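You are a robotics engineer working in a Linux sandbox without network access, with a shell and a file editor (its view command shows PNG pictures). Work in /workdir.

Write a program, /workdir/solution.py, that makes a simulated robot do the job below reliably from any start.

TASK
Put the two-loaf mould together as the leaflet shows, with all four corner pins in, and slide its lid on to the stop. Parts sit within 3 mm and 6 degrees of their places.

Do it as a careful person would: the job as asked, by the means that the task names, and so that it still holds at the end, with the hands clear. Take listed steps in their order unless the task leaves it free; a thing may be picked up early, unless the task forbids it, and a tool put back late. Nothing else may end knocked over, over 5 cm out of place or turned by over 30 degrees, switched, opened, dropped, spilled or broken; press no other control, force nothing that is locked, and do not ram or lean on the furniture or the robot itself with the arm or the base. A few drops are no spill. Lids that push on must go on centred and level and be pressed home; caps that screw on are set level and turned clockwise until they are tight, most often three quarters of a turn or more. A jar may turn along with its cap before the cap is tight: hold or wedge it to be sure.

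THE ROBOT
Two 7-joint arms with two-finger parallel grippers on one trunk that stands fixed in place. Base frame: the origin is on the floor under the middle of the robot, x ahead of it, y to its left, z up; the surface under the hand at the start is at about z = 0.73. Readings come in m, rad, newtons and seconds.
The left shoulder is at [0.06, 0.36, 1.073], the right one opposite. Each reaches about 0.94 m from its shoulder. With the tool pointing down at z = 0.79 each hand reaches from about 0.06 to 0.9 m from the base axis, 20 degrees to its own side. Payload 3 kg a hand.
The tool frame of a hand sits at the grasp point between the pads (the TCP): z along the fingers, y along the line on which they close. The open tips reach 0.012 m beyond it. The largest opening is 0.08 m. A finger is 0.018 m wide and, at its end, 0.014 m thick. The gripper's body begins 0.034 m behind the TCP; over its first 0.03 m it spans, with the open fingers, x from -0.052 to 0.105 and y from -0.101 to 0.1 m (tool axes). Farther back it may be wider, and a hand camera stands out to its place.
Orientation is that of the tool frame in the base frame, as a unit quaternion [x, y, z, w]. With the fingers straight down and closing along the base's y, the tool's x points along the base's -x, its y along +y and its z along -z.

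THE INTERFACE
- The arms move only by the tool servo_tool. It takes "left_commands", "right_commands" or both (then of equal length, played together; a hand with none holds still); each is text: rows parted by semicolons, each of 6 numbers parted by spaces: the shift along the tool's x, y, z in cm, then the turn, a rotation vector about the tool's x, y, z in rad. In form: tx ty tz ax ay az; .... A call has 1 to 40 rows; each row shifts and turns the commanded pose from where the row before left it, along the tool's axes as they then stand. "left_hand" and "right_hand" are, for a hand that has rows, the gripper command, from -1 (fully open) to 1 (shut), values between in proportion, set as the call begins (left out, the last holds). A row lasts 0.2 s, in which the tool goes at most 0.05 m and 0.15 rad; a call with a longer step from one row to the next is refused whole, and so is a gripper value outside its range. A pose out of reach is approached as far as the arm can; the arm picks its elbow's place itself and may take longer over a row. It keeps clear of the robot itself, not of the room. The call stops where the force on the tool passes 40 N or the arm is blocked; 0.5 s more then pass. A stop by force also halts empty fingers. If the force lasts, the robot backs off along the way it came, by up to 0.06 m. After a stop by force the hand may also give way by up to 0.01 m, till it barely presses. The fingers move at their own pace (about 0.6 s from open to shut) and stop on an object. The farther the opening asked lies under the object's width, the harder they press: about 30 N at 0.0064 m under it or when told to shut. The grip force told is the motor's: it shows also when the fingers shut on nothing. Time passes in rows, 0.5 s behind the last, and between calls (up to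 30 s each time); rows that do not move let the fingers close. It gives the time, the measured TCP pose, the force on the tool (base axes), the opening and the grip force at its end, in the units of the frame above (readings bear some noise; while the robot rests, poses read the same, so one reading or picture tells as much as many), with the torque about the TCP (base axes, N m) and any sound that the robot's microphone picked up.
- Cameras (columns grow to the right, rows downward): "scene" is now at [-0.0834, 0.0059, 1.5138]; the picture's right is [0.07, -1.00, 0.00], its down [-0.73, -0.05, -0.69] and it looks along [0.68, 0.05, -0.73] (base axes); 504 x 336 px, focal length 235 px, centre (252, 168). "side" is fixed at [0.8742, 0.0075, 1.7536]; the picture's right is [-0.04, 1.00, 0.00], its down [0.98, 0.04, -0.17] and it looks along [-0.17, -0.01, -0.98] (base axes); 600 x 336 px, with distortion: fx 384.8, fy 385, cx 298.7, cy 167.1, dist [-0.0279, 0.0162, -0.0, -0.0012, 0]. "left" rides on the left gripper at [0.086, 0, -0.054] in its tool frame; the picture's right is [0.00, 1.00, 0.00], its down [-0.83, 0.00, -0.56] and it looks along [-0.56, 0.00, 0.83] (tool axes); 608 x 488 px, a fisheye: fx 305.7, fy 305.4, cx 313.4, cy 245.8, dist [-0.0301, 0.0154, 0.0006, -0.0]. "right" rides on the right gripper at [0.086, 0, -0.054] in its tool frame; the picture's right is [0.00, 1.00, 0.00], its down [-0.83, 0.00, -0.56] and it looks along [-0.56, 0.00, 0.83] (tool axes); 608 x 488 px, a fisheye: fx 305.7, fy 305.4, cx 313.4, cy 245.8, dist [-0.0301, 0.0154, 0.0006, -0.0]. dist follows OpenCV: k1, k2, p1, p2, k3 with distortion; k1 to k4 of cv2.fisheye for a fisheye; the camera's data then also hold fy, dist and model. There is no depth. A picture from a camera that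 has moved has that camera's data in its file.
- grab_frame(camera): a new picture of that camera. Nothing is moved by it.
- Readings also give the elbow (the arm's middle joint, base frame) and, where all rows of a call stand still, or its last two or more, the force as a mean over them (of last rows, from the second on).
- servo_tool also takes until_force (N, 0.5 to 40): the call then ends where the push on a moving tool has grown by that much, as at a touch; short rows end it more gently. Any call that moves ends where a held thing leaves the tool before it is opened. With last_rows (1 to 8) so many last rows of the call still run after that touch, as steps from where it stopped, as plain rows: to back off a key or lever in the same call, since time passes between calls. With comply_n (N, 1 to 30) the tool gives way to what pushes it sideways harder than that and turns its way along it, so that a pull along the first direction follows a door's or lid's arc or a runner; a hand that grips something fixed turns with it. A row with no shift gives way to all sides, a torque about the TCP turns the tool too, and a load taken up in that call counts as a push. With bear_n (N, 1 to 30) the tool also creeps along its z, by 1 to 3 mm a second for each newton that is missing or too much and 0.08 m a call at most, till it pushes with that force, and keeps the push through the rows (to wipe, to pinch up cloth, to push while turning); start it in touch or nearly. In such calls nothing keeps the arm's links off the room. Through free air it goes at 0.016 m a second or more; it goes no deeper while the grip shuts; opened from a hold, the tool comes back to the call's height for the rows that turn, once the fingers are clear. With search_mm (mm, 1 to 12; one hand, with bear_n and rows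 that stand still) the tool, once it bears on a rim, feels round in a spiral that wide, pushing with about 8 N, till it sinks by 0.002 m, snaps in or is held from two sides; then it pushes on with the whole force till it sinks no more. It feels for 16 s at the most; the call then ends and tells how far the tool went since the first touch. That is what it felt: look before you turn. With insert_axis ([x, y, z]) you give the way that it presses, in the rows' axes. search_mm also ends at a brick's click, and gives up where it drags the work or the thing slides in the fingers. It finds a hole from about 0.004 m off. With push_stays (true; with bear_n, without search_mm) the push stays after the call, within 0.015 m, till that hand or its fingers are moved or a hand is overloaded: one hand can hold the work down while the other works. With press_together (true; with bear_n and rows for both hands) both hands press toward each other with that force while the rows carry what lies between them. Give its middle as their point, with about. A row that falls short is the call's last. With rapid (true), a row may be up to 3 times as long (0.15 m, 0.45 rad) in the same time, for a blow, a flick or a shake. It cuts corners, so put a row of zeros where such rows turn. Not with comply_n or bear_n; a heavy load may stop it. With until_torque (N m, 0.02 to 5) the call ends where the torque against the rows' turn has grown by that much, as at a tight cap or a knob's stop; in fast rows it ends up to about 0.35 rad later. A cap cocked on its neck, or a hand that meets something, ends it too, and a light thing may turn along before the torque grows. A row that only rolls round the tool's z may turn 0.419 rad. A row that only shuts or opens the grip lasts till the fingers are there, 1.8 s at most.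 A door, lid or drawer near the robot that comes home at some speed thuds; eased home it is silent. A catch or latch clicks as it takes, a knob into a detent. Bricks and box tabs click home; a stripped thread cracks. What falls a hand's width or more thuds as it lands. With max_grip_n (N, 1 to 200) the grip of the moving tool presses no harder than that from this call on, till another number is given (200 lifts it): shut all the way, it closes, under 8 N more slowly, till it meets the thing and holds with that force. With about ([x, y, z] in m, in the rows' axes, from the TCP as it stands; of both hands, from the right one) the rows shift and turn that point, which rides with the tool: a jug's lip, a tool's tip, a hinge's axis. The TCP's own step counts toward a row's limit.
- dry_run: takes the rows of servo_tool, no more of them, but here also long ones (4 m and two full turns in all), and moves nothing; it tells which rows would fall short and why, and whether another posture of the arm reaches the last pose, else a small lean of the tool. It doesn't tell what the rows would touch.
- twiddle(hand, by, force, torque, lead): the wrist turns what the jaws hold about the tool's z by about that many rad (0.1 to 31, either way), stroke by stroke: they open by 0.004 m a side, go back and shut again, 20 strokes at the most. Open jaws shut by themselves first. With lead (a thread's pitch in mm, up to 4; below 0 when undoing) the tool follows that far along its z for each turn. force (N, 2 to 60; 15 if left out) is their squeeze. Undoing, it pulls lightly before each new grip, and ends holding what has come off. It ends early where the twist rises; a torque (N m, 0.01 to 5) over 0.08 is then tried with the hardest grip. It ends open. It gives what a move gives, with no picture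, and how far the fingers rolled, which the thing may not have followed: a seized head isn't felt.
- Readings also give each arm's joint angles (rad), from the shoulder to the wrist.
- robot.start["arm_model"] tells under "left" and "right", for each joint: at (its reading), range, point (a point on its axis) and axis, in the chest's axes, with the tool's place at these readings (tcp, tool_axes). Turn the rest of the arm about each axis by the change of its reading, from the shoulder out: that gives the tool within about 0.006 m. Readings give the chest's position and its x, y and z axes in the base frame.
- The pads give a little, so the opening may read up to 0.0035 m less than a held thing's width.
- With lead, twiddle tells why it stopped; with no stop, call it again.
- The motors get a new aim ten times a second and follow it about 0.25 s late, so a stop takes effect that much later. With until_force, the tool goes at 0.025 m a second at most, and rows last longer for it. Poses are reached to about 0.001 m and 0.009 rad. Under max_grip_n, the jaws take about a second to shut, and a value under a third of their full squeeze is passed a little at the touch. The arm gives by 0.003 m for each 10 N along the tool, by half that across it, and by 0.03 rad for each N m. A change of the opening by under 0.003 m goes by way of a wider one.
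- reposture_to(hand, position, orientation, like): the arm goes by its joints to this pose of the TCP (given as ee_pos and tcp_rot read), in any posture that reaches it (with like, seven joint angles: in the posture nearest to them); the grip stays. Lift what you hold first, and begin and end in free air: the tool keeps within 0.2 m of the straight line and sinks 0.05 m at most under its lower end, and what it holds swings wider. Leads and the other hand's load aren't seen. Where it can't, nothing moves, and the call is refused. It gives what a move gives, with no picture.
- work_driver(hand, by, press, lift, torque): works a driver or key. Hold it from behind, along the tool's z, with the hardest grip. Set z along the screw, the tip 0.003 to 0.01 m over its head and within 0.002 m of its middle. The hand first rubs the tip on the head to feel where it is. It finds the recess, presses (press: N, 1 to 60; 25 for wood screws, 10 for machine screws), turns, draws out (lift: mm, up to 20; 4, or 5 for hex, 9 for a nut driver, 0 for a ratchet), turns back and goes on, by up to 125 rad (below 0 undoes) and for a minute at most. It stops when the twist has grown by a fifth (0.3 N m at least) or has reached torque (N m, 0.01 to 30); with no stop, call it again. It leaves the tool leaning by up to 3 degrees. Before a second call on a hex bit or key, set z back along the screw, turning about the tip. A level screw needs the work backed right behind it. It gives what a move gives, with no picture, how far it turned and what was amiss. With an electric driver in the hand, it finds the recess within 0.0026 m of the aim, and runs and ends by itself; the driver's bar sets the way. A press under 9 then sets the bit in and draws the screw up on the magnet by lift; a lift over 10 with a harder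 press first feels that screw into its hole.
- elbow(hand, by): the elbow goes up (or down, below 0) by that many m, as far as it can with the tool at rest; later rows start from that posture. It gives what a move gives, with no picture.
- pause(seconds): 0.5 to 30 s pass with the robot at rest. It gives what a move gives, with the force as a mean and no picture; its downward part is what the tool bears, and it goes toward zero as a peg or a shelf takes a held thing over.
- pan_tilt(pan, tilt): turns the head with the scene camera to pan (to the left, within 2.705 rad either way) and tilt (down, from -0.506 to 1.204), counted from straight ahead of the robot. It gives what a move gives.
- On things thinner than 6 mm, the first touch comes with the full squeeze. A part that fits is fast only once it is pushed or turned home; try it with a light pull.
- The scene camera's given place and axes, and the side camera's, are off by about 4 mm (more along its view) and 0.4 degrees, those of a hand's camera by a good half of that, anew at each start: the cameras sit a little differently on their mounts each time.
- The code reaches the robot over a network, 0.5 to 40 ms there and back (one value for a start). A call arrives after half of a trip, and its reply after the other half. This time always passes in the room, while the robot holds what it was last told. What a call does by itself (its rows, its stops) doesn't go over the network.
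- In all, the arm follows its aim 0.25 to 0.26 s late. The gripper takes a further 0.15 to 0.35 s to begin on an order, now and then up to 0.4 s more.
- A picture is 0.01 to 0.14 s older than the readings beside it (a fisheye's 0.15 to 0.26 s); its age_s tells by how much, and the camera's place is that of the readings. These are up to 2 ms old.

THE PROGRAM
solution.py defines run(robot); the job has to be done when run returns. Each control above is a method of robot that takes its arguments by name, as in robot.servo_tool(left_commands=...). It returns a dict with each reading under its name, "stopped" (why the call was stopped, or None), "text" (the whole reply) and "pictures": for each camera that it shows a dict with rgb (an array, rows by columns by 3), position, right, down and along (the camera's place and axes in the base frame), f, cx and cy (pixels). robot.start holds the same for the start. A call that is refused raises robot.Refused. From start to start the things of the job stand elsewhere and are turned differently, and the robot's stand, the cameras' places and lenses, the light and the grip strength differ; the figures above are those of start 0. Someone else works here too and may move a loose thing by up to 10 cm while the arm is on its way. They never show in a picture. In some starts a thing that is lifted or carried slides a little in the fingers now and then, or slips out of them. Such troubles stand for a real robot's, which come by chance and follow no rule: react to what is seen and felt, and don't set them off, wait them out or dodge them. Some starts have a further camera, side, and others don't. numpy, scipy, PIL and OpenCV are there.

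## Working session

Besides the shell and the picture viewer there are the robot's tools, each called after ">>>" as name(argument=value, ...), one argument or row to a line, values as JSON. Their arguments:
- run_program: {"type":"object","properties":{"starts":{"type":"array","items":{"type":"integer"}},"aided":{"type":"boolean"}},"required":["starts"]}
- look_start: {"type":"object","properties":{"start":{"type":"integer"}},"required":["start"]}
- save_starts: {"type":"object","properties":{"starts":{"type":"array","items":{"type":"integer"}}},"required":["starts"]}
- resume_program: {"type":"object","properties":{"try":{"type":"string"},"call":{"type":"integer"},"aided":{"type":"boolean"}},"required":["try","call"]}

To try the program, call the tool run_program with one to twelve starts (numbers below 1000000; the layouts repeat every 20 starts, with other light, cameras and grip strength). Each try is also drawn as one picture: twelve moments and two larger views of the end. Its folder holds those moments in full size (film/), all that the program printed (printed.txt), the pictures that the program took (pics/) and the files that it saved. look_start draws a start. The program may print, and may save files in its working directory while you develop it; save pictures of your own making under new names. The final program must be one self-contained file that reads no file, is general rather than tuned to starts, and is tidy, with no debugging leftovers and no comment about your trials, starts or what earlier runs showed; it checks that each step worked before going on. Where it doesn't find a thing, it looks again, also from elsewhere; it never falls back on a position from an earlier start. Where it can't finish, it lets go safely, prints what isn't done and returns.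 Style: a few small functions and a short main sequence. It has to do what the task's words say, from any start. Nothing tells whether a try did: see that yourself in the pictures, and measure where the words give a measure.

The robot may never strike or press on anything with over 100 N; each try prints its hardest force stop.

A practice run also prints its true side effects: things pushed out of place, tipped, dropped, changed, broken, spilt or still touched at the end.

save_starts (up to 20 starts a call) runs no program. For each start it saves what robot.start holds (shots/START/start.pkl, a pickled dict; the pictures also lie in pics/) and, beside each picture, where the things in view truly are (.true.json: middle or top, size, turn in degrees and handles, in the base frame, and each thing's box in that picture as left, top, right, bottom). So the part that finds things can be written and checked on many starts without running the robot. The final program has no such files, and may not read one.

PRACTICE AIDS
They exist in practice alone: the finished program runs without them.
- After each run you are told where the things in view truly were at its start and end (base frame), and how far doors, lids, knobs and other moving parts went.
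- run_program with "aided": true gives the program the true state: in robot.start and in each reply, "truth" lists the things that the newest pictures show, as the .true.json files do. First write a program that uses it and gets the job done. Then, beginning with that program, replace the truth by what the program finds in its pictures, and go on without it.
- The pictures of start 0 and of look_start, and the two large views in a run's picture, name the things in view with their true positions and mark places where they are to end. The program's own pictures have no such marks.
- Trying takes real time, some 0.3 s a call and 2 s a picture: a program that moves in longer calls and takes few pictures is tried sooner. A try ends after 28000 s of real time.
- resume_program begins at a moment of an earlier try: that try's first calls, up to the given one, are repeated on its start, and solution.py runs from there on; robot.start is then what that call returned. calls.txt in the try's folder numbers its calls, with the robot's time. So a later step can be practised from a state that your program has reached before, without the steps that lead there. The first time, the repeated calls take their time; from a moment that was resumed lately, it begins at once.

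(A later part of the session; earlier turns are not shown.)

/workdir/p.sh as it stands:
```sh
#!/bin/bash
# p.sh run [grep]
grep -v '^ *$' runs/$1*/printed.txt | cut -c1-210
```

```bash
cd /workdir; ./p.sh 012_start4 | sed -n '/== far side/,/== left end/p' | grep -v 'shot\|nozzle\|thumb\|File\|~~\|\^\^\|refine' | cut -c1-170 | tail -32; for s in 1 3 4 5; do ./p.sh 012_start$s | grep '==\|seated' | cut -c1-70 | paste -sd' ' | sed 's/== /\n/g'; done
```

```text
  #48 t87/171 l [765.4 201.7 800.2 -185.7 -0.2 -0.1] e[-0.4 -0.6 -0.4|-0.0 -0.2 -0.1] F[-0.2 1.1 0.6] T[0.02 0.01 0.01] w8.8 g23 
  #49 t88/175 l [767.0 201.5 842.2 -185.8 -0.2 0.0] e[1.2 -0.8 -0.4|-0.1 -0.2 0.0] F[0.5 0.3 -2.2] T[-0.03 0.01 0.03] w8.8 g23 
  #50 t92/186 l [674.2 -56.3 822.5 -90.8 -0.2 0.1] e[0.5 2.8 0.9|-0.5 -0.0 0.1] F[0.0 -0.8 -1.0] T[0.02 0.02 0.00] w8.8 g23 
      TRUE long mould side [671. -56. 798.] yaw 90.0 tilt 0
  held 0.6517064048620851 [ 0.75  0.27  1.42 -0.01  0.44 -0.06]
  #53 t94/193 l [673.3 -61.6 813.0 -90.3 -0.2 0.0] e[0.4 -1.6 -0.6|-0.0 0.1 0.0] F[0.0 0.3 -1.4] T[0.02 0.00 0.02] w8.8 g23 
  #54 t96/199 l [674.5 -62.6 806.6 -90.2 -0.6 -0.2] e[1.6 -2.6 9.0|0.1 -0.3 -0.2] F[-5.2 5.2 15.5] T[-0.11 0.29 0.03] w8.9 g23 
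  #55 t97/202 l [676.0 -63.6 806.0 -90.2 -0.6 -0.5] e[1.5 -1.0 9.4|0.0 -0.1 -0.2] F[-6.0 7.9 16.7] T[0.06 0.35 -0.01] w8.9 g23 
  #56 t98/205 l [677.1 -65.4 804.8 -90.2 -0.7 -0.7] e[1.1 -1.8 8.2|0.0 -0.1 -0.2] F[-7.7 8.5 14.6] T[0.02 0.39 -0.05] w8.9 g23 
  seated False [-5.83 -3.53  4.17  0.73  0.5   0.15]
  #57 t99/209 l [677.4 -68.2 821.1 -90.3 -0.7 -0.6] e[0.3 -2.8 -0.5|-0.2 -0.0 0.2] F[0.8 -0.3 -2.7] T[-0.01 -0.03 0.01] w8.8 g23 
  #58 t99/210 l [673.9 -62.7 820.7 -90.2 -0.2 -0.1] e[1.0 -2.7 -0.9|0.1 -0.0 -0.1] F[-0.8 0.7 -3.1] T[-0.02 0.01 0.02] w8.8 g23 
      TRUE long mould side [671. -64. 798.] yaw 90.0 tilt 3
  held 0.28021184400577753 [-0.18  0.18  1.16 -0.01  0.06 -0.04]
  #61 t102/218 l [674.7 -60.7 814.4 -90.3 -0.2 -0.1] e[0.1 -0.2 0.8|0.2 -0.0 -0.1] F[-0.7 0.0 -1.4] T[0.01 0.00 0.02] w8.8 g23 
  #62 t104/224 l [675.3 -60.3 804.0 -90.3 -0.2 -0.1] e[0.7 0.2 6.4|0.2 -0.0 -0.1] F[-3.1 3.5 7.6] T[0.05 0.11 -0.06] w8.8 g22 
  #63 t104/228 l [675.7 -60.3 804.0 -90.3 -0.2 -0.2] e[0.4 0.0 7.4|0.0 0.1 -0.1] F[-3.4 3.1 9.7] T[0.08 0.21 -0.03] w8.8 g23 
  #64 t105/231 l [675.8 -60.2 803.9 -90.3 -0.2 -0.2] e[0.1 0.1 7.3|0.0 0.0 0.0] F[-3.5 2.7 9.2] T[0.09 0.18 -0.05] w8.8 g23 
  seated False [ 0.4  -1.03  3.29  0.16 -0.07  0.18]
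  #65 t106/234 l [675.6 -60.5 820.7 -90.2 -0.2 -0.1] e[-0.2 -0.3 -0.9|0.2 -0.1 0.1] F[0.5 -1.2 -2.7] T[-0.03 0.02 0.02] w8.8 g23 
  #66 t107/236 l [674.4 -61.3 821.6 -90.6 -0.2 0.2] e[-0.2 -0.8 0.0|-0.1 -0.0 0.2] F[-0.2 0.0 -3.0] T[-0.01 0.03 0.01] w8.8 g23 
  held 0.31728454501685127 [-0.2   0.19  1.06 -0.01  0.06 -0.04]
  #69 t109/244 l [674.1 -60.2 814.3 -90.6 -0.2 0.2] e[-0.0 0.7 0.7|-0.3 -0.0 0.2] F[-0.1 -0.4 -3.2] T[0.02 -0.02 0.01] w8.8 g23 
  #70 t111/250 l [675.0 -59.8 803.4 -90.2 -0.2 0.0] e[0.9 1.1 5.8|0.2 0.1 0.0] F[-1.3 3.9 6.9] T[0.14 0.07 0.06] w8.8 g23 
  #71 t112/252 l [675.8 -59.2 802.8 -90.3 -0.0 -0.2] e[0.8 0.6 6.2|-0.2 0.2 -0.2] F[-2.1 3.7 9.4] T[0.21 0.11 -0.01] w8.8 g23 
  #72 t112/255 l [675.6 -60.1 798.3 -90.3 -0.0 -0.2] e[-0.2 -0.9 1.7|0.0 0.0 0.0] F[0.1 -2.5 1.5] T[0.23 0.00 0.00] w8.8 g23 
  seated True [ 1.06 -1.29 -2.31  0.16 -0.23  0.07]
  #73 t114/261 l [675.5 -60.1 798.3 -90.4 -0.0 -0.2] e[-0.3 -0.9 1.7|-0.1 -0.0 0.0] F[1.4 0.1 1.8] T[-0.01 -0.01 0.04] w30.3 g0 
  #74 t116/262 l [675.0 -59.7 858.0 -90.4 -0.0 -0.2] e[-0.5 0.4 -0.3|0.0 0.0 0.0] F[0.7 0.3 -0.3] T[-0.02 -0.02 -0.01] w30.3 g0 
      TRUE long mould side [673. -60. 776.] yaw 90.0 tilt 0
  check 0.5784511784511784 [-0.04 -0.38  0.68  0.42 -0.34 -0.2 ]
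== left end

near side   seated True [-0.58  0.44 -0.3   0.08 -0.03  0.17] 
far side   seated True [-0.1  -1.15 -0.6  -0.   -0.27  0.04] 
left end   seated True [ 0.   -0.67 -0.63 -0.21 -0.06  0.22] 
right end   seated True [-0.05  1.88 -0.34  0.36 -0.12  0.45] 
pin 1   seated True [ 0.18 -0.98 -0.1   0.17 -0.04 -0.08]

near side   seated True [ 0.18  0.07 -0.4  -0.   -0.05 -0.03] 
far side   seated True [ 0.29 -1.17 -0.4  -0.08 -0.12 -0.06] 
left end   seated True [-0.73 -0.36 -0.54  0.13  0.03  0.23] 
right end   seated True [-0.32  0.09 -0.86  0.08  0.09  0.38] 
pin 1

near side   seated True [-0.53  0.98 -0.4   0.08 -0.1   0.05] 
far side   seated False [-5.83 -3.53  4.17  0.73  0.5   0.15]   seated False [ 0.4  -1.03  3.29  0.16 -0.07  0.18]   seated True [ 1.06 -1.29 -2.31  0.16 -0.23  0.07] 
left end   seated True [-0.22 -0.54 -0.18 -0.09  0.05 -0.08] 
right end   seated True [-0.65 -1.22 -0.21 -0.1  -0.25  0.16] 
pin 1   seated True [ 1.31 -0.41 -0.15 -0.08  0.38 -0.13] 
pin 2   seated True [ 0.97 -0.36  0.08 -0.08  0.19  0.07] 
pin 3   seated True [ 0.29  0.64 -0.06 -0.01 -0.17  0.31] 
pin 4   seated True [-0.19 -1.36 -0.36  0.05  0.21  0.24] 
divider   seated True [-0.18  0.44  0.41 -0.02 -0.08 -0.1 ] 
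lid   seated [-1.29 -0.69  0.94 -0.17 -0.25 -0.12]

near side   seated True [ 0.05  2.03 -0.5  -0.    0.54  0.19] 
far side   seated True [-0.06 -0.43 -0.21 -0.16 -0.58  0.15] 
left end   seated True [-0.05 -0.16 -0.54  0.02 -0.05  0.18] 
right end   seated False [ 0.74  1.66  9.93  0.8  -0.02  0.74]   seated True [ 0.36 -0.48 -0.66  0.11  0.04  0.12] 
pin 1   seated True [ 0.34  0.97  0.03 -0.57  0.04  0.01] 
pin 2   seated True [ 1.38 -0.59 -0.04  0.06  0.06 -0.25] 
pin 3   seated True [-1.6   0.49 -0.16 -0.18 -0.05  0.05] 
pin 4   seated True [-0.92 -0.32  0.42 -0.01  0.15  0.07] 
divider   seated True [ 0.76  0.85 -0.    0.21  0.11 -0.04] 
lid   seated [188.34  -0.72   5.82  -0.07   0.43   1.3 ]
```

```bash
cd /workdir; ls; cat build.sh; wc -l src/*.py
```

```text
__pycache__
build.sh
cal0.py
cal1.py
cal_s0.npy
dev.py
exp.py
fit0.py
hooks.py
lib0.py
lib1.py
mkstate.py
mont.py
ms.py
p.sh
pics
runs
s0fit.pkl
s7fit.pkl
shapecal.py
shapefit.py
shots
slips.py
solution.py
src
start0
state.py
surv.py
t.py
t2.py
truth.py
v
vis0.py
#!/bin/bash
# build.sh [final|dev|exp]
cd /workdir
case $1 in
final) cat src/*.py > solution.py;;
exp) cat src/*.py state.py exp.py hooks.py > solution.py;;
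*) cat src/*.py hooks.py > solution.py;;
esac
python3 -m py_compile solution.py
   53 src/a_geom.py
   99 src/b_shapes.py
  209 src/c_vision.py
   90 src/d_rig.py
   98 src/e_bench.py
  203 src/f_job.py
  752 total
```

```bash
cd /workdir; cat src/a_geom.py src/b_shapes.py src/c_vision.py
```

```text
"""Assembles the two-loaf mould and slides its lid on. Lengths are in mm, angles in degrees."""
import cv2
import numpy as np
from scipy.spatial.transform import Rotation

TABLE = 730.0
HANDS = ('left', 'right')
UP = np.array([0.0, 0.0, 1.0])


# ---------------------------------------------------------------- poses

def frame(x=0.0, y=0.0, z=0.0, yaw=0.0, pitch=0.0, roll=0.0):
    pose = np.eye(4)
    pose[:3, :3] = Rotation.from_euler('ZYX', [yaw, pitch, roll], degrees=True).as_matrix()
    pose[:3, 3] = x, y, z
    return pose


def twist(step):
    """Pose of a small shift (mm) and rotation vector (degrees)."""
    pose = np.eye(4)
    pose[:3, :3] = cv2.Rodrigues(np.radians(step[3:]))[0]
    pose[:3, 3] = step[:3]
    return pose


def untwist(pose):
    return np.r_[pose[:3, 3], Rotation.from_matrix(pose[:3, :3]).as_rotvec(degrees=True)]


def inv(pose):
    return np.linalg.inv(pose)


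def carry(pose, points):
    return np.asarray(points, float) @ pose[:3, :3].T + pose[:3, 3]


def shifted(pose, by):
    pose = pose.copy()
    pose[:3, 3] += by
    return pose


def yaw_of(pose):
    return np.degrees(np.arctan2(pose[1, 0], pose[0, 0]))


def wrap(angle, period=360.0):
    return (angle + period / 2) % period - period / 2


# ---------------------------------------------------------------- shapes

def box(x0, x1, y0, y1, z0, z1):
    return [[min(x0, x1), min(y0, y1), min(z0, z1)], [max(x0, x1), max(y0, y1), max(z0, z1)]]


def inside(boxes, points):
    points = points[:, None]
    return ((points > boxes[:, 0]) & (points < boxes[:, 1])).all(2).any(1)


def box_edges(boxes, spacing):
    """Samples of the outer edges of a union of boxes: point, tangent, two face normals, dark side."""
    axes, rows = np.eye(3), []
    for low, high in boxes:
        for k in range(3):
            i, j, length = (k + 1) % 3, (k + 2) % 3, high[k] - low[k]
            count = int(np.ceil(length / spacing))
            for a in (-1, 1):
                for b in (-1, 1):
                    for t in (np.arange(count) + 0.5) / count:
                        point = (low + high + (high - low) * (a * axes[i] + b * axes[j])) / 2
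                        point[k] = low[k] + t * length
                        rows.append([point, axes[k], a * axes[i], b * axes[j], np.zeros(3)])
    rows = np.array(rows)
    step = 0.3 * (rows[:, 2] - rows[:, 3])
    return rows[~inside(boxes, rows[:, 0] + step) & ~inside(boxes, rows[:, 0] - step)]


def rim(points, outward):
    """Samples of the rim of a dark opening in a level face."""
    return np.array([[p, np.cross(UP, o), UP, UP, -np.asarray(o, float)] for p, o in zip(points, outward)])


def hole(x, y, z, radius):
    outward = [(np.cos(a), np.sin(a), 0) for a in np.arange(8) * np.pi / 4]
    return rim((x, y, z) + radius * np.array(outward), outward)


def slot(x, y, z, half_x, half_y):
    def spread(half):
        return np.linspace(2.5 - half, half - 2.5, int(half / 4) + 1)
    return np.concatenate(
        [rim([(x + t, y + s * half_y, z)], [(0, s, 0)]) for s in (-1, 1) for t in spread(half_x)]
        + [rim([(x + s * half_x, y + t, z)], [(s, 0, 0)]) for s in (-1, 1) for t in spread(half_y)])


def rod(radius, z0, z1):
    """Samples of an upright round rod, of which only the outline shows."""
    def outward(angle):
        return np.array([np.cos(angle), np.sin(angle), 0])
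    half = np.pi / 16
    return np.array([[radius * outward(a) + z * UP, UP, outward(a - half), outward(a + half), 0 * UP]
                     for a in np.arange(16) * 2 * half for z in np.arange(z0, z1, 2.0)])


def collar(radius, z, face):
    """Samples of the round edge of a rod's upper (face 1) or lower (face -1) end."""
    outward = [np.array([np.cos(a), np.sin(a), 0]) for a in np.arange(20) * np.pi / 10]
    return np.array([[radius * o + z * UP, np.cross(UP, o), o, face * UP, 0 * UP] for o in outward])


def border(start, end, dark):
    """Samples of a straight border with its dark side toward dark."""
    along = np.subtract(end, start) / np.linalg.norm(np.subtract(end, start))
    return np.array([[point, along, UP, UP, dark] for point in np.linspace(start, end, 6)])


class Shape:
    """A rigid body as boxes, with the edges by which it is found in a picture; blank boxes only hide things."""

    def __init__(self, boxes, extra=(), spacing=8.0, blank=()):
        self.boxes = np.array([*boxes, *blank], float)
        self.edges = np.concatenate([box_edges(np.array(boxes, float), spacing), *extra] if boxes else extra)


BOTH = (-1, 1)
BASE = Shape([box(-131, 131, -56, 56, -16, -0.3)],
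             [slot(0, 44.1 * s, -0.7, 81.2, 2.4) for s in BOTH] + [slot(100 * s, 0, -0.7, 2.55, 20.7) for s in BOTH]
             + [hole(117.2 * s, 34 * t, -0.7, 3.6) for s in BOTH for t in BOTH])
SIDE = Shape([box(-104, 104, -2, 2, 0, 70.2), box(-80.3, 80.3, -2, 2, -10, 0), box(-99.7, 99.7, -9.1, -2, 67.5, 70.2)]
             + [box(103 * s, 128 * s, -2, 19, 0, 14) for s in BOTH],
             [hole(117.2 * s, 10, 14, 4.6) for s in BOTH], spacing=6, blank=[box(-7, 7, 2, 7.5, 0, 66.5)])
END = Shape([box(-41.5, 41.5, -2, 2, 0, 70), box(-19, 19, -2, 2, -10, 0), box(-41.5, 41.5, -28, -2, 14.8, 28)],
            [hole(34 * s, -17.2, 28, 4.2) for s in BOTH], spacing=4)
DIVIDER = Shape([box(-41, 41, -2, 2, 0, 68)], spacing=4)
LID = Shape([box(-107.5, 107.5, -57.5, 57.5, 0, 3), box(104.5, 107.5, -54.5, 54.5, -7, 0),
             box(-21.3, 21.3, -8.6, 8.6, 3, 25.5)]
            + [box(-107.5, 107.5, 54.5 * s, 57.5 * s, -8, 0) for s in BOTH], spacing=6)
PIN = Shape([], [rod(7.8, 2, 27), collar(7.8, 28.5, 1), collar(7.5, 0.5, -1), rod(2.9, -32, -1)],
            blank=[box(-6, 6, -6, 6, 0, 28), box(-2, 2, -2, 2, -38, 0)])
PADS = Shape([], [border((-9, 49.1 * s, -7.5), (-9, 49.4 * s, 3.5), (0, -s, 0)) for s in BOTH]
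             + [border((-7.5, 49.2 * s, 5.4), (7.5, 49.2 * s, 5.4), (0, -s, 0)) for s in BOTH]
             + [border((9, 41.5 * s, 6.1), (9, 47 * s, 6.1), (-1, 0, 0)) for s in BOTH]
             + [border((-9, 41.5 * s, -9.2), (-9, 47 * s, -9.2), (0, 0, 1)) for s in BOTH])
RACK = Shape([box(-145, 145, -77.5, 77.5, 0, 15)])
BLOCK = Shape([box(-89.7, 89.7, -29.7, 29.7, 0, 44.8)])


# ---------------------------------------------------------------- pictures

class Body:
    """A thing with its pose in the frame of what bears it: another body, a hand (by name) or the room (None)."""

    def __init__(self, name, shape=None, pose=None, bearer=None):
        self.name, self.shape, self.pose, self.bearer = name, shape, pose, bearer

    def place(self, tools=None):
        if self.bearer is None:
            return self.pose
        return (tools[self.bearer] if self.bearer in HANDS else self.bearer.place(tools)) @ self.pose

    def known(self):
        return self.bearer.known() if isinstance(self.bearer, Body) else self.pose is not None


def hand_boxes(opening):
    """The gripper in its upright frame: body, front block, wrist and fingers; the camera comes last."""
    gap = opening / 2
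    return np.array([box(-33, 33, -103, 103, 34, 100), box(30, 53, -16, 16, 36, 80), box(-50, 50, -50, 50, 100, 260)]
                    + [box(-10, 10, s * (gap - 1), s * (gap + 16), -13, 10) for s in BOTH]
                    + [box(-12, 12, s * (gap + 8), s * (gap + 28), 10, 36) for s in BOTH]
                    + [box(-106, -30, -14, 14, 42, 85)], float)


def blocked(boxes, eye, points):
    """Whether the boxes hide the points from the eye."""
    with np.errstate(divide='ignore', invalid='ignore'):
        t = (boxes[None] - eye) / (points - eye)[:, None, None]
    near, far = t.min(2).max(2), t.max(2).min(2)
    return ((near < far) & (far > 0) & (near < 1)).any(1)


def camera_pose(picture):
    pose = frame(*np.array(picture['position']) * 1000)
    pose[:3, :3] = Rotation.from_matrix(np.column_stack([picture[k] for k in ('right', 'down', 'along')])).as_matrix()
    return pose


class View:
    """A picture of a hand camera, with the state of the hands when it was taken."""

    def __init__(self, hand, picture, mount, tools, openings):
        self.hand, self.mount, self.tools, self.openings = hand, mount, tools, openings
        self.focal = np.array([picture['f'], picture['fy']])
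        self.centre = np.array([picture['cx'], picture['cy']])
        self.dist = picture['dist']
        self.rgb = cv2.GaussianBlur(picture['rgb'].astype(np.float32), (0, 0), 0.7)

    @property
    def pose(self):
        return self.mount.place(self.tools)

    def project(self, points):
        q = carry(inv(self.pose), points)
        radius = np.hypot(q[..., 0], q[..., 1]) + 1e-9
        angle = np.arctan2(radius, q[..., 2])
        square, (k1, k2, k3, k4) = angle * angle, self.dist
        bent = angle * (1 + square * (k1 + square * (k2 + square * (k3 + square * k4))))
        return q[..., :2] * (bent / radius)[..., None] * self.focal + self.centre

    def framed(self, pixels):
        size = np.array(self.rgb.shape[1::-1])
        return (((pixels > 5) & (pixels < size - 6)).all(-1)
                & (np.linalg.norm((pixels - self.centre) / self.focal, axis=-1) < 1.02))

    def sample(self, pixels):
        flat = pixels.reshape(len(pixels), -1, 2).astype(np.float32)
        return cv2.remap(self.rgb, flat, None, cv2.INTER_CUBIC).reshape(*pixels.shape[:-1], 3)

    def sees(self, points, bodies, anywhere=False):
        """Which points are hidden by no body and, unless anywhere, lie in the picture and behind no hand."""
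        eye, seen = self.pose[:3, 3], points[:, 2] > TABLE - 1
        solids = [(b.place(self.tools), b.shape.boxes) for b in bodies if b.known()]
        if not anywhere:
            solids += [(self.tools[h], hand_boxes(self.openings[h])[:-1 if h == self.hand else None]) for h in HANDS]
            seen &= self.framed(self.project(points))
        for pose, boxes in solids:
            seen[seen] = ~blocked(boxes, carry(inv(pose), eye), carry(inv(pose), points[seen]))
        return seen

    def edges(self, body, bodies, anywhere=False):
        """The body's edge samples that this picture shows."""
        pose, edges = body.place(self.tools), body.shape.edges
        if body.shape is PADS:
            return edges
        sight = carry(inv(pose), self.pose[:3, 3]) - edges[:, 0]
        sight /= np.linalg.norm(sight, axis=1)[:, None]
        faces = np.einsum('nki,ni->nk', edges[:, 2:4], sight)
        smooth = abs((edges[:, 2] * edges[:, 3]).sum(1) - 0.9) < 0.09
        facing = np.where(smooth, faces.prod(1) < 0, faces.max(1) > 0.05)
        across = abs((edges[:, 1] * sight).sum(1)) < 0.97
        lifted = edges[:, 0] + 1.2 * (edges[:, 2] + edges[:, 3] + edges[:, 4])
        return edges[facing & across & self.sees(carry(pose, lifted), bodies, anywhere)]

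    def crossings(self, pose, edges):
        """Pixels of edge samples, their normals (a pixel or 0.5 mm long), and whether those point to a dark side."""
        points = carry(pose, edges[:, 0])
        pixels = self.project(points)
        length = np.maximum(0.5 * self.focal[0] / np.linalg.norm(points - self.pose[:3, 3], axis=1), 1)
        along = self.project(carry(pose, edges[:, 0] + 0.1 * edges[:, 1])) - pixels
        normals = along[:, ::-1] * (-1, 1) / (np.linalg.norm(along, axis=1)[:, None] + 1e-9)
        dark = np.sign(((self.project(carry(pose, edges[:, 0] + 0.1 * edges[:, 4])) - pixels) * normals).sum(1))
        return pixels, normals * np.where(dark < 0, -length, length)[:, None], dark != 0

    def contrast(self, pixels, normals, dark, reach):
        """Offsets along the normals, and the picture's edge strength at each of them."""
        offsets = np.arange(-reach - 1, reach + 1.01, 0.5)
        line = pixels[:, None] + offsets[:, None] * normals[:, None]
        along = normals[:, None, ::-1] * (1, -1)
        colours = sum(self.sample(line + k * along) for k in (-1, 0, 1)) / 3
        drop = colours[:, :-2] - colours[:, 2:]
        strength = np.where(dark[:, None], np.maximum(drop.mean(2), 0), np.sqrt((drop ** 2).mean(2)))
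        return offsets[1:-1], strength

    def match(self, pose, edges, reach):
        """For each edge sample the picture's edge nearby: its pixel, the normal and a weight."""
        pixels, normals, dark = self.crossings(pose, edges)
        offsets, strength = self.contrast(pixels, normals, dark, reach)
        before, here, after = strength[:, :-2], strength[:, 1:-1], strength[:, 2:]
        merit = np.sqrt(here) * ((here >= before) & (here > after)) / (1 + (offsets[1:-1] / reach) ** 2)
        best = np.arange(len(pixels)), merit.argmax(1)
        before, here, after = before[best], here[best], after[best]
        fine = 0.25 * (after - before) / np.maximum(2 * here - before - after, 1e-6)
        weight = np.clip((here - 1.5) / 5, 0, 1) * (merit[best] > 0)
        pixels = pixels + (offsets[1:-1][best[1]] + np.clip(fine, -0.3, 0.3))[:, None] * normals
        return pixels, normals / (normals ** 2).sum(1)[:, None], weight


def fit(views, targets, bodies, slack, reaches=(5, 3, 2, 2)):
    """Moves the bodies (or camera mounts) in slack, each within its six tolerances, till the targets' edges
    lie on the pictures' edges. Returns the share of the lengthwise or other edges that then agree, whichever is less."""
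    free = [(body, axis, value) for body, values in slack.items() for axis, value in enumerate(values) if value]
    origin = {body: body.pose for body in slack}
    firmness = np.array([1 / value for _, _, value in free])
    x = np.zeros(len(free))

    def misses(x):
        steps = {body: np.zeros(6) for body in slack}
        for (body, axis, _), value in zip(free, x):
            steps[body][axis] = value
        for body in slack:
            body.pose = twist(steps[body]) @ origin[body] if body.bearer in HANDS else origin[body] @ twist(steps[body])
        return np.concatenate([((view.project(carry(body.place(view.tools), edges[:, 0])) - pixels) * normals).sum(1)
                               for view, body, edges, pixels, normals, _ in matches])

    for reach in reaches:
        shown = [(view, body, view.edges(body, bodies)) for view in views for body in targets]
        matches = [(view, body, edges, *view.match(body.place(view.tools), edges, reach))
                   for view, body, edges in shown if len(edges)]
        if not matches:
            return 0.0
        weight = np.concatenate([match[-1] for match in matches])
        miss = misses(x)
        slope = np.array([(misses(x + 0.01 * e) - miss) / 0.01 for e in np.eye(len(x))]).reshape(len(x), len(miss)).T
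        step = np.zeros(len(x))
        for scale in reach * np.array([1, 0.5, 0.35, 0.25, 0.25, 0.25]):
            trust = slope.T * weight / (1 + ((miss + slope @ step) / scale) ** 2) ** 2
            step = np.linalg.solve(trust @ slope + np.diag(firmness ** 2), -trust @ miss - firmness ** 2 * x)
        x = x + step
        miss = misses(x)
    agrees = (abs(miss) < 1.2) & (weight > 0.1)
    main = inv(targets[0].place(views[0].tools))
    along = np.concatenate([edges[:, 1] @ (main @ body.place(view.tools))[0, :3] for view, body, edges, *_ in matches])
    lengthwise, overall = abs(along) > 0.9, agrees.sum() / max(len(miss), 30)
    return min((agrees[kind].sum() + 5 * overall) / (kind.sum() + 5) for kind in (lengthwise, ~lengthwise))


def grain(view, xs, ys, z):
    """The picture's edges as if they lay level at height z: per cell, their direction with the angle doubled."""
    pixels = view.project(np.stack(np.broadcast_arrays(xs[:, None], ys[None], z), -1))
    flat = np.log(np.maximum(view.sample(pixels), 0) + 25)
    gx, gy = (cv2.Sobel(flat, -1, *axis) / 8 for axis in ((0, 1), (1, 0)))
    field = np.stack([(gx * gx - gy * gy).mean(2), (2 * gx * gy).mean(2)], -1)
    field /= ((gx * gx + gy * gy).mean(2) + 0.025 ** 2)[..., None]
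    return cv2.GaussianBlur(field * view.framed(pixels)[..., None], (0, 0), 0.7)


def sweep(view, body, group, area, poses, count=4, cell=3.0):
    """The likeliest places of a body with all it bears, turned as in one of the poses, anywhere in the area."""
    (x0, x1, y0, y1), margin = area, 56
    xs, ys = (np.arange(low - margin * cell, high + margin * cell, cell) for low, high in ((x0, x1), (y0, y1)))
    size, fields, found, before = (len(xs) - 2 * margin, len(ys) - 2 * margin), {}, [], body.pose
    for pose in poses:
        middle = np.array([(x0 + x1) / 2, (y0 + y1) / 2, 0])
        body.pose = shifted(pose, middle)
        total, samples = np.zeros(size, np.float32), 0
        for member in group:
            place, edges = member.place(), view.edges(member, group, anywhere=True)
            along = edges[:, 1] @ place[:3, :3].T
            level = np.flatnonzero(abs(along[:, 2]) < 0.3)[::max(len(edges) // 80, 1)]
            for (x, y, z), (u, v, _) in zip(carry(place, edges[level, 0]) - middle, along[level]):
                z = 4 * round(z / 4)
                if z not in fields:
                    fields[z] = np.moveaxis(grain(view, xs, ys, z), -1, 0).astype(np.float32, order='C')
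                i, j = margin + round(x / cell), margin + round(y / cell)
                window = fields[z][:, i:i + size[0], j:j + size[1]]
                total += np.float32(v * v - u * u) * window[0] - np.float32(2 * u * v) * window[1]
            samples += len(level)
        i, j = np.unravel_index(total.argmax(), size)
        found.append((total[i, j] / max(samples, 1), shifted(pose, (x0 + i * cell, y0 + j * cell, 0))))
    body.pose, best = before, []
    for _, pose in sorted(found, key=lambda entry: -entry[0]):
        if all(np.linalg.norm(untwist(inv(other) @ pose)) > 8 for other in best):
            best.append(pose)
    return best[:count]
```

```bash
cd /workdir; cat src/d_rig.py src/e_bench.py
```

```text
# ---------------------------------------------------------------- the robot

FLIP = np.diag([-1.0, 1.0, -1.0, 1.0])       # from a hand's upright frame (z up, camera at -x) to its tool frame
WRIST_MIDDLE = {'left': -70, 'right': 60}    # the yaw in the middle of each wrist's range
SHOULDERS = {'left': (60, 360, 1073), 'right': (60, -360, 1073)}
PARKED = {'left': frame(470, 400, 990), 'right': frame(470, -420, 990)}


def hand_at(x, y, z, yaw=0.0, lean=0.0):
    return frame(x, y, z, yaw, -lean)


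def coordinates(hand, pose):
    yaw, pitch, roll = Rotation.from_matrix(pose[:3, :3]).as_euler('ZYX', degrees=True)
    return np.r_[pose[:3, 3], WRIST_MIDDLE[hand] + wrap(yaw - WRIST_MIDDLE[hand]), pitch, roll]


def overreach(hand, pose):
    """How much farther than the arm comfortably stretches its wrist would be from the shoulder."""
    x, y, z = carry(inv(pose), SHOULDERS[hand])
    return np.hypot(np.hypot(x, y) - 88, z - 210) - 707


class Rig:
    """The robot: moves its hands to poses, keeps the readings and takes pictures."""

    def __init__(self, robot):
        self.robot, self.state = robot, robot.start
        self.aim = self.tools()
        self.mounts = {hand: Body('camera', None, inv(self.aim[hand]) @ camera_pose(self.state['pictures'][hand]), hand)
                       for hand in HANDS}
        self.settled = True

    def tool(self, hand):
        pose = frame(*np.array(self.state[hand + '_ee_pos']) * 1000)
        pose[:3, :3] = Rotation.from_quat(self.state[hand + '_tcp_rot']).as_matrix()
        return pose @ FLIP

    def tools(self):
        return {hand: self.tool(hand) for hand in HANDS}

    def opening(self, hand):
        return self.state[hand + '_width'] * 1000

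    def force(self, hand):
        return np.array(self.state[hand + '_wrist_force'])

    def holds(self, hand, width):
        return abs(self.opening(hand) - width) < 2.5 and self.state[hand + '_grasp_force'] > 8

    def settle(self):
        if not self.settled:
            self.state, self.settled = self.robot.pause(seconds=0.8), True

    def look(self, hand):
        self.settle()
        picture = self.robot.grab_frame(camera=hand)['pictures'][hand]
        return View(hand, picture, self.mounts[hand], self.tools(), {h: self.opening(h) for h in HANDS})

    def move(self, hand, *goals, step=46.0, opening=None, rest=0, **options):
        """Leads the aim through the goals in rows of at most step mm. False if the robot stopped on the way."""
        path = [self.aim[hand]]
        for goal in goals:
            start, end = coordinates(hand, path[-1]), coordinates(hand, goal)
            count = int(max(np.linalg.norm((end - start)[:3]) / step, np.linalg.norm((end - start)[3:]) / 8.2)) + 1
            path += [frame(*c) for c in np.linspace(start, end, count + 1)[1:]]
        path += [path[-1]] * rest
        if opening is not None:
            options[hand + '_hand'] = 1 - opening / 40
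        self.settled = False
        for first in range(0, len(path) - 1, 40):
            piece = path[first:first + 41]
            rows = [untwist(FLIP @ inv(a) @ b @ FLIP) * np.repeat([0.1, np.pi / 180], 3) for a, b in zip(piece, piece[1:])]
            options[hand + '_commands'] = ';'.join(' '.join(f'{v:.5f}' for v in row) for row in rows)
            self.state = self.robot.servo_tool(**options)
            self.aim[hand] = self.tool(hand) if self.state['stopped'] or 'bear_n' in options else piece[-1]
            if self.state['stopped']:
                return False
        return True

    def travel(self, hand, *goals, **options):
        """A move through free air, after which the aim is reckoned anew from where the hand is."""
        arrived = self.move(hand, *goals, **options)
        self.aim[hand] = self.aim[hand] @ twist(untwist(inv(self.aim[hand]) @ self.tool(hand)) / 2)
        return arrived

    def grip(self, hand, opening, **options):
        return self.move(hand, opening=opening, rest=1, **options)


# ---------------------------------------------------------------- the things on the table

ON_TABLE = (15, 15, 0, 0, 0, 8)              # tolerances of a fit: shifts along and turns about a thing's own axes
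PLAY = (0.4, 0.3, 0, 0.4, 0, 0.15)
IN_HOLDER = (1.5, 1, 1, 0.7, 0.7, 0.5)
GRIPPED = (1, 0.4, 0.3, 0.2, 0.15, 0.5)      # these two along and about the hand's axes
SLIPPED = (4, 0.4, 4, 0.2, 3, 0.5)


class Trouble(Exception):
    """A step did not work out."""


class Part(Body):
    """A part of the mould: its seat on the base, how it is gripped, and the poses by which it nears the seat."""

    def __init__(self, name, shape, pose, bearer, seat, hand, grasp, width, opening, ways):
        super().__init__(name, shape, pose, bearer)
        self.seat, self.hand, self.grasp, self.width, self.opening, self.ways = seat, hand, grasp, width, opening, ways


class Bench:
    """The robot and what it knows of the things on the table."""

    def __init__(self, robot):
        self.rig = Rig(robot)
        self.base, self.rack, self.block = Body('base', BASE), Body('rack', RACK), Body('pin holder', BLOCK)
        between_sides = [frame(0, 15, 74, 15), frame(0, 15, 63, 15), frame(0, 15, 62), frame(0, 2, 45), frame(0, 2, 16),
                         frame(0, 0, 12)]
        self.sides = [Part(name, SIDE, frame(0, y, 15.6), self.rack, frame(0, 0, 0, yaw) @ frame(0, -44), 'left',
                           frame(0, 2.5, 55, yaw), 9, 30, [frame(0, 0, 13)])
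                      for name, y, yaw in (('near side', 56, 0), ('far side', 12, 180))]
        self.ends = [Part(name, END, frame(94 * s, -40, 15.6), self.rack, frame(100 * s, 0, 0, 90 * s), 'left',
                          frame(x, 0, 57, 180), 4, 20, between_sides)
                     for name, s, x in (('left end', -1, 0), ('right end', 1, -18))]
        self.pins = [Part(f'pin {k + 1}', PIN, frame(45 * k - 67.5, 0, 45), self.block, frame(117.2 * s, 34 * t, 28, 180),
                          'right', frame(0, 0, 20), 15.6, 32, [frame(0, 0, 41)])
                     for k, (s, t) in enumerate([(-1, 1), (-1, -1), (1, 1), (1, -1)])]
        self.divider = Part('divider', DIVIDER, frame(0, -45, 5), self.rack, frame(0, 0, 0, 90), 'left',
                            frame(0, 0, 55), 4, 20, [frame(0, 0, 73)])
        self.lid = Part('lid', LID, None, None, frame(0, 0, 70), 'right', frame(0, 0, 19.5, -90), 44, 62, [frame(209, 0, 4)])
        self.parts = [*self.sides, *self.ends, *self.pins, self.divider, self.lid]
        self.bodies = [self.base, self.rack, self.block, *self.parts]

    def group(self, *bearers):
        """The bodies with all that they bear."""
        return [body for body in self.bodies if body in bearers or body.bearer in bearers]

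    def refine(self, view, body, slack=ON_TABLE, reaches=(5, 3, 2, 2)):
        """Fits a body to the picture, with what it bears free within its play. Returns the share of agreeing edges."""
        borne = {part: part.pose for part in self.parts if part.bearer is body}
        share = fit([view], [body, *borne], self.bodies, {body: slack} | {part: PLAY for part in borne}, reaches)
        for part, pose in borne.items():
            part.pose = pose
        return share

    def best_of(self, view, body, poses, slack):
        """The best share and pose of fits that begin at these poses."""
        before, tried = body.pose, []
        for body.pose in poses:
            tried.append((self.refine(view, body, slack), body.pose))
        body.pose = before
        return max(tried, key=lambda entry: entry[0])

    def inspect(self, view, part):
        """Measures how a held part lies in the fingers, where it may have slid or turned. False if it is not seen."""
        share, pose = self.best_of(view, part, [part.pose], GRIPPED)
        if share < 0.85:
            slips = [frame(0, 0, z, 0, turn) @ part.pose for z in (2, -4, -10) for turn in (0, -6, 6)]
            other, slipped = self.best_of(view, part, slips, SLIPPED)
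            if other > share + 0.1:
                share, pose = other, slipped
        if share > 0.5:
            part.pose = pose
        return share

    def search(self, view, body, around, span):
        """Looks for a thing on the table within span of a pose and 45 degrees of its turn. True if it is found."""
        x, y, z = around[:3, 3]
        area = max(x - span, 560), x + span, max(y - span, -385), y + span
        before, tried = body.pose, []
        turns = [frame(0, 0, z, yaw_of(around) + turn) for turn in np.arange(-45, 46, 2.5)]
        for body.pose in sweep(view, body, self.group(body), area, turns):
            tried.append((self.refine(view, body), body.pose))
        share, body.pose = max(tried, key=lambda entry: entry[0])
        if share < 0.5:
            body.pose = before
        return share >= 0.5

    def spot(self, view, body):
        """Brings the pose of a thing on the table up to date. False if the picture does not show it."""
        before = body.pose
        if self.refine(view, body) > 0.5:
            return True
        body.pose = before
        return self.search(view, body, before, 120)
```

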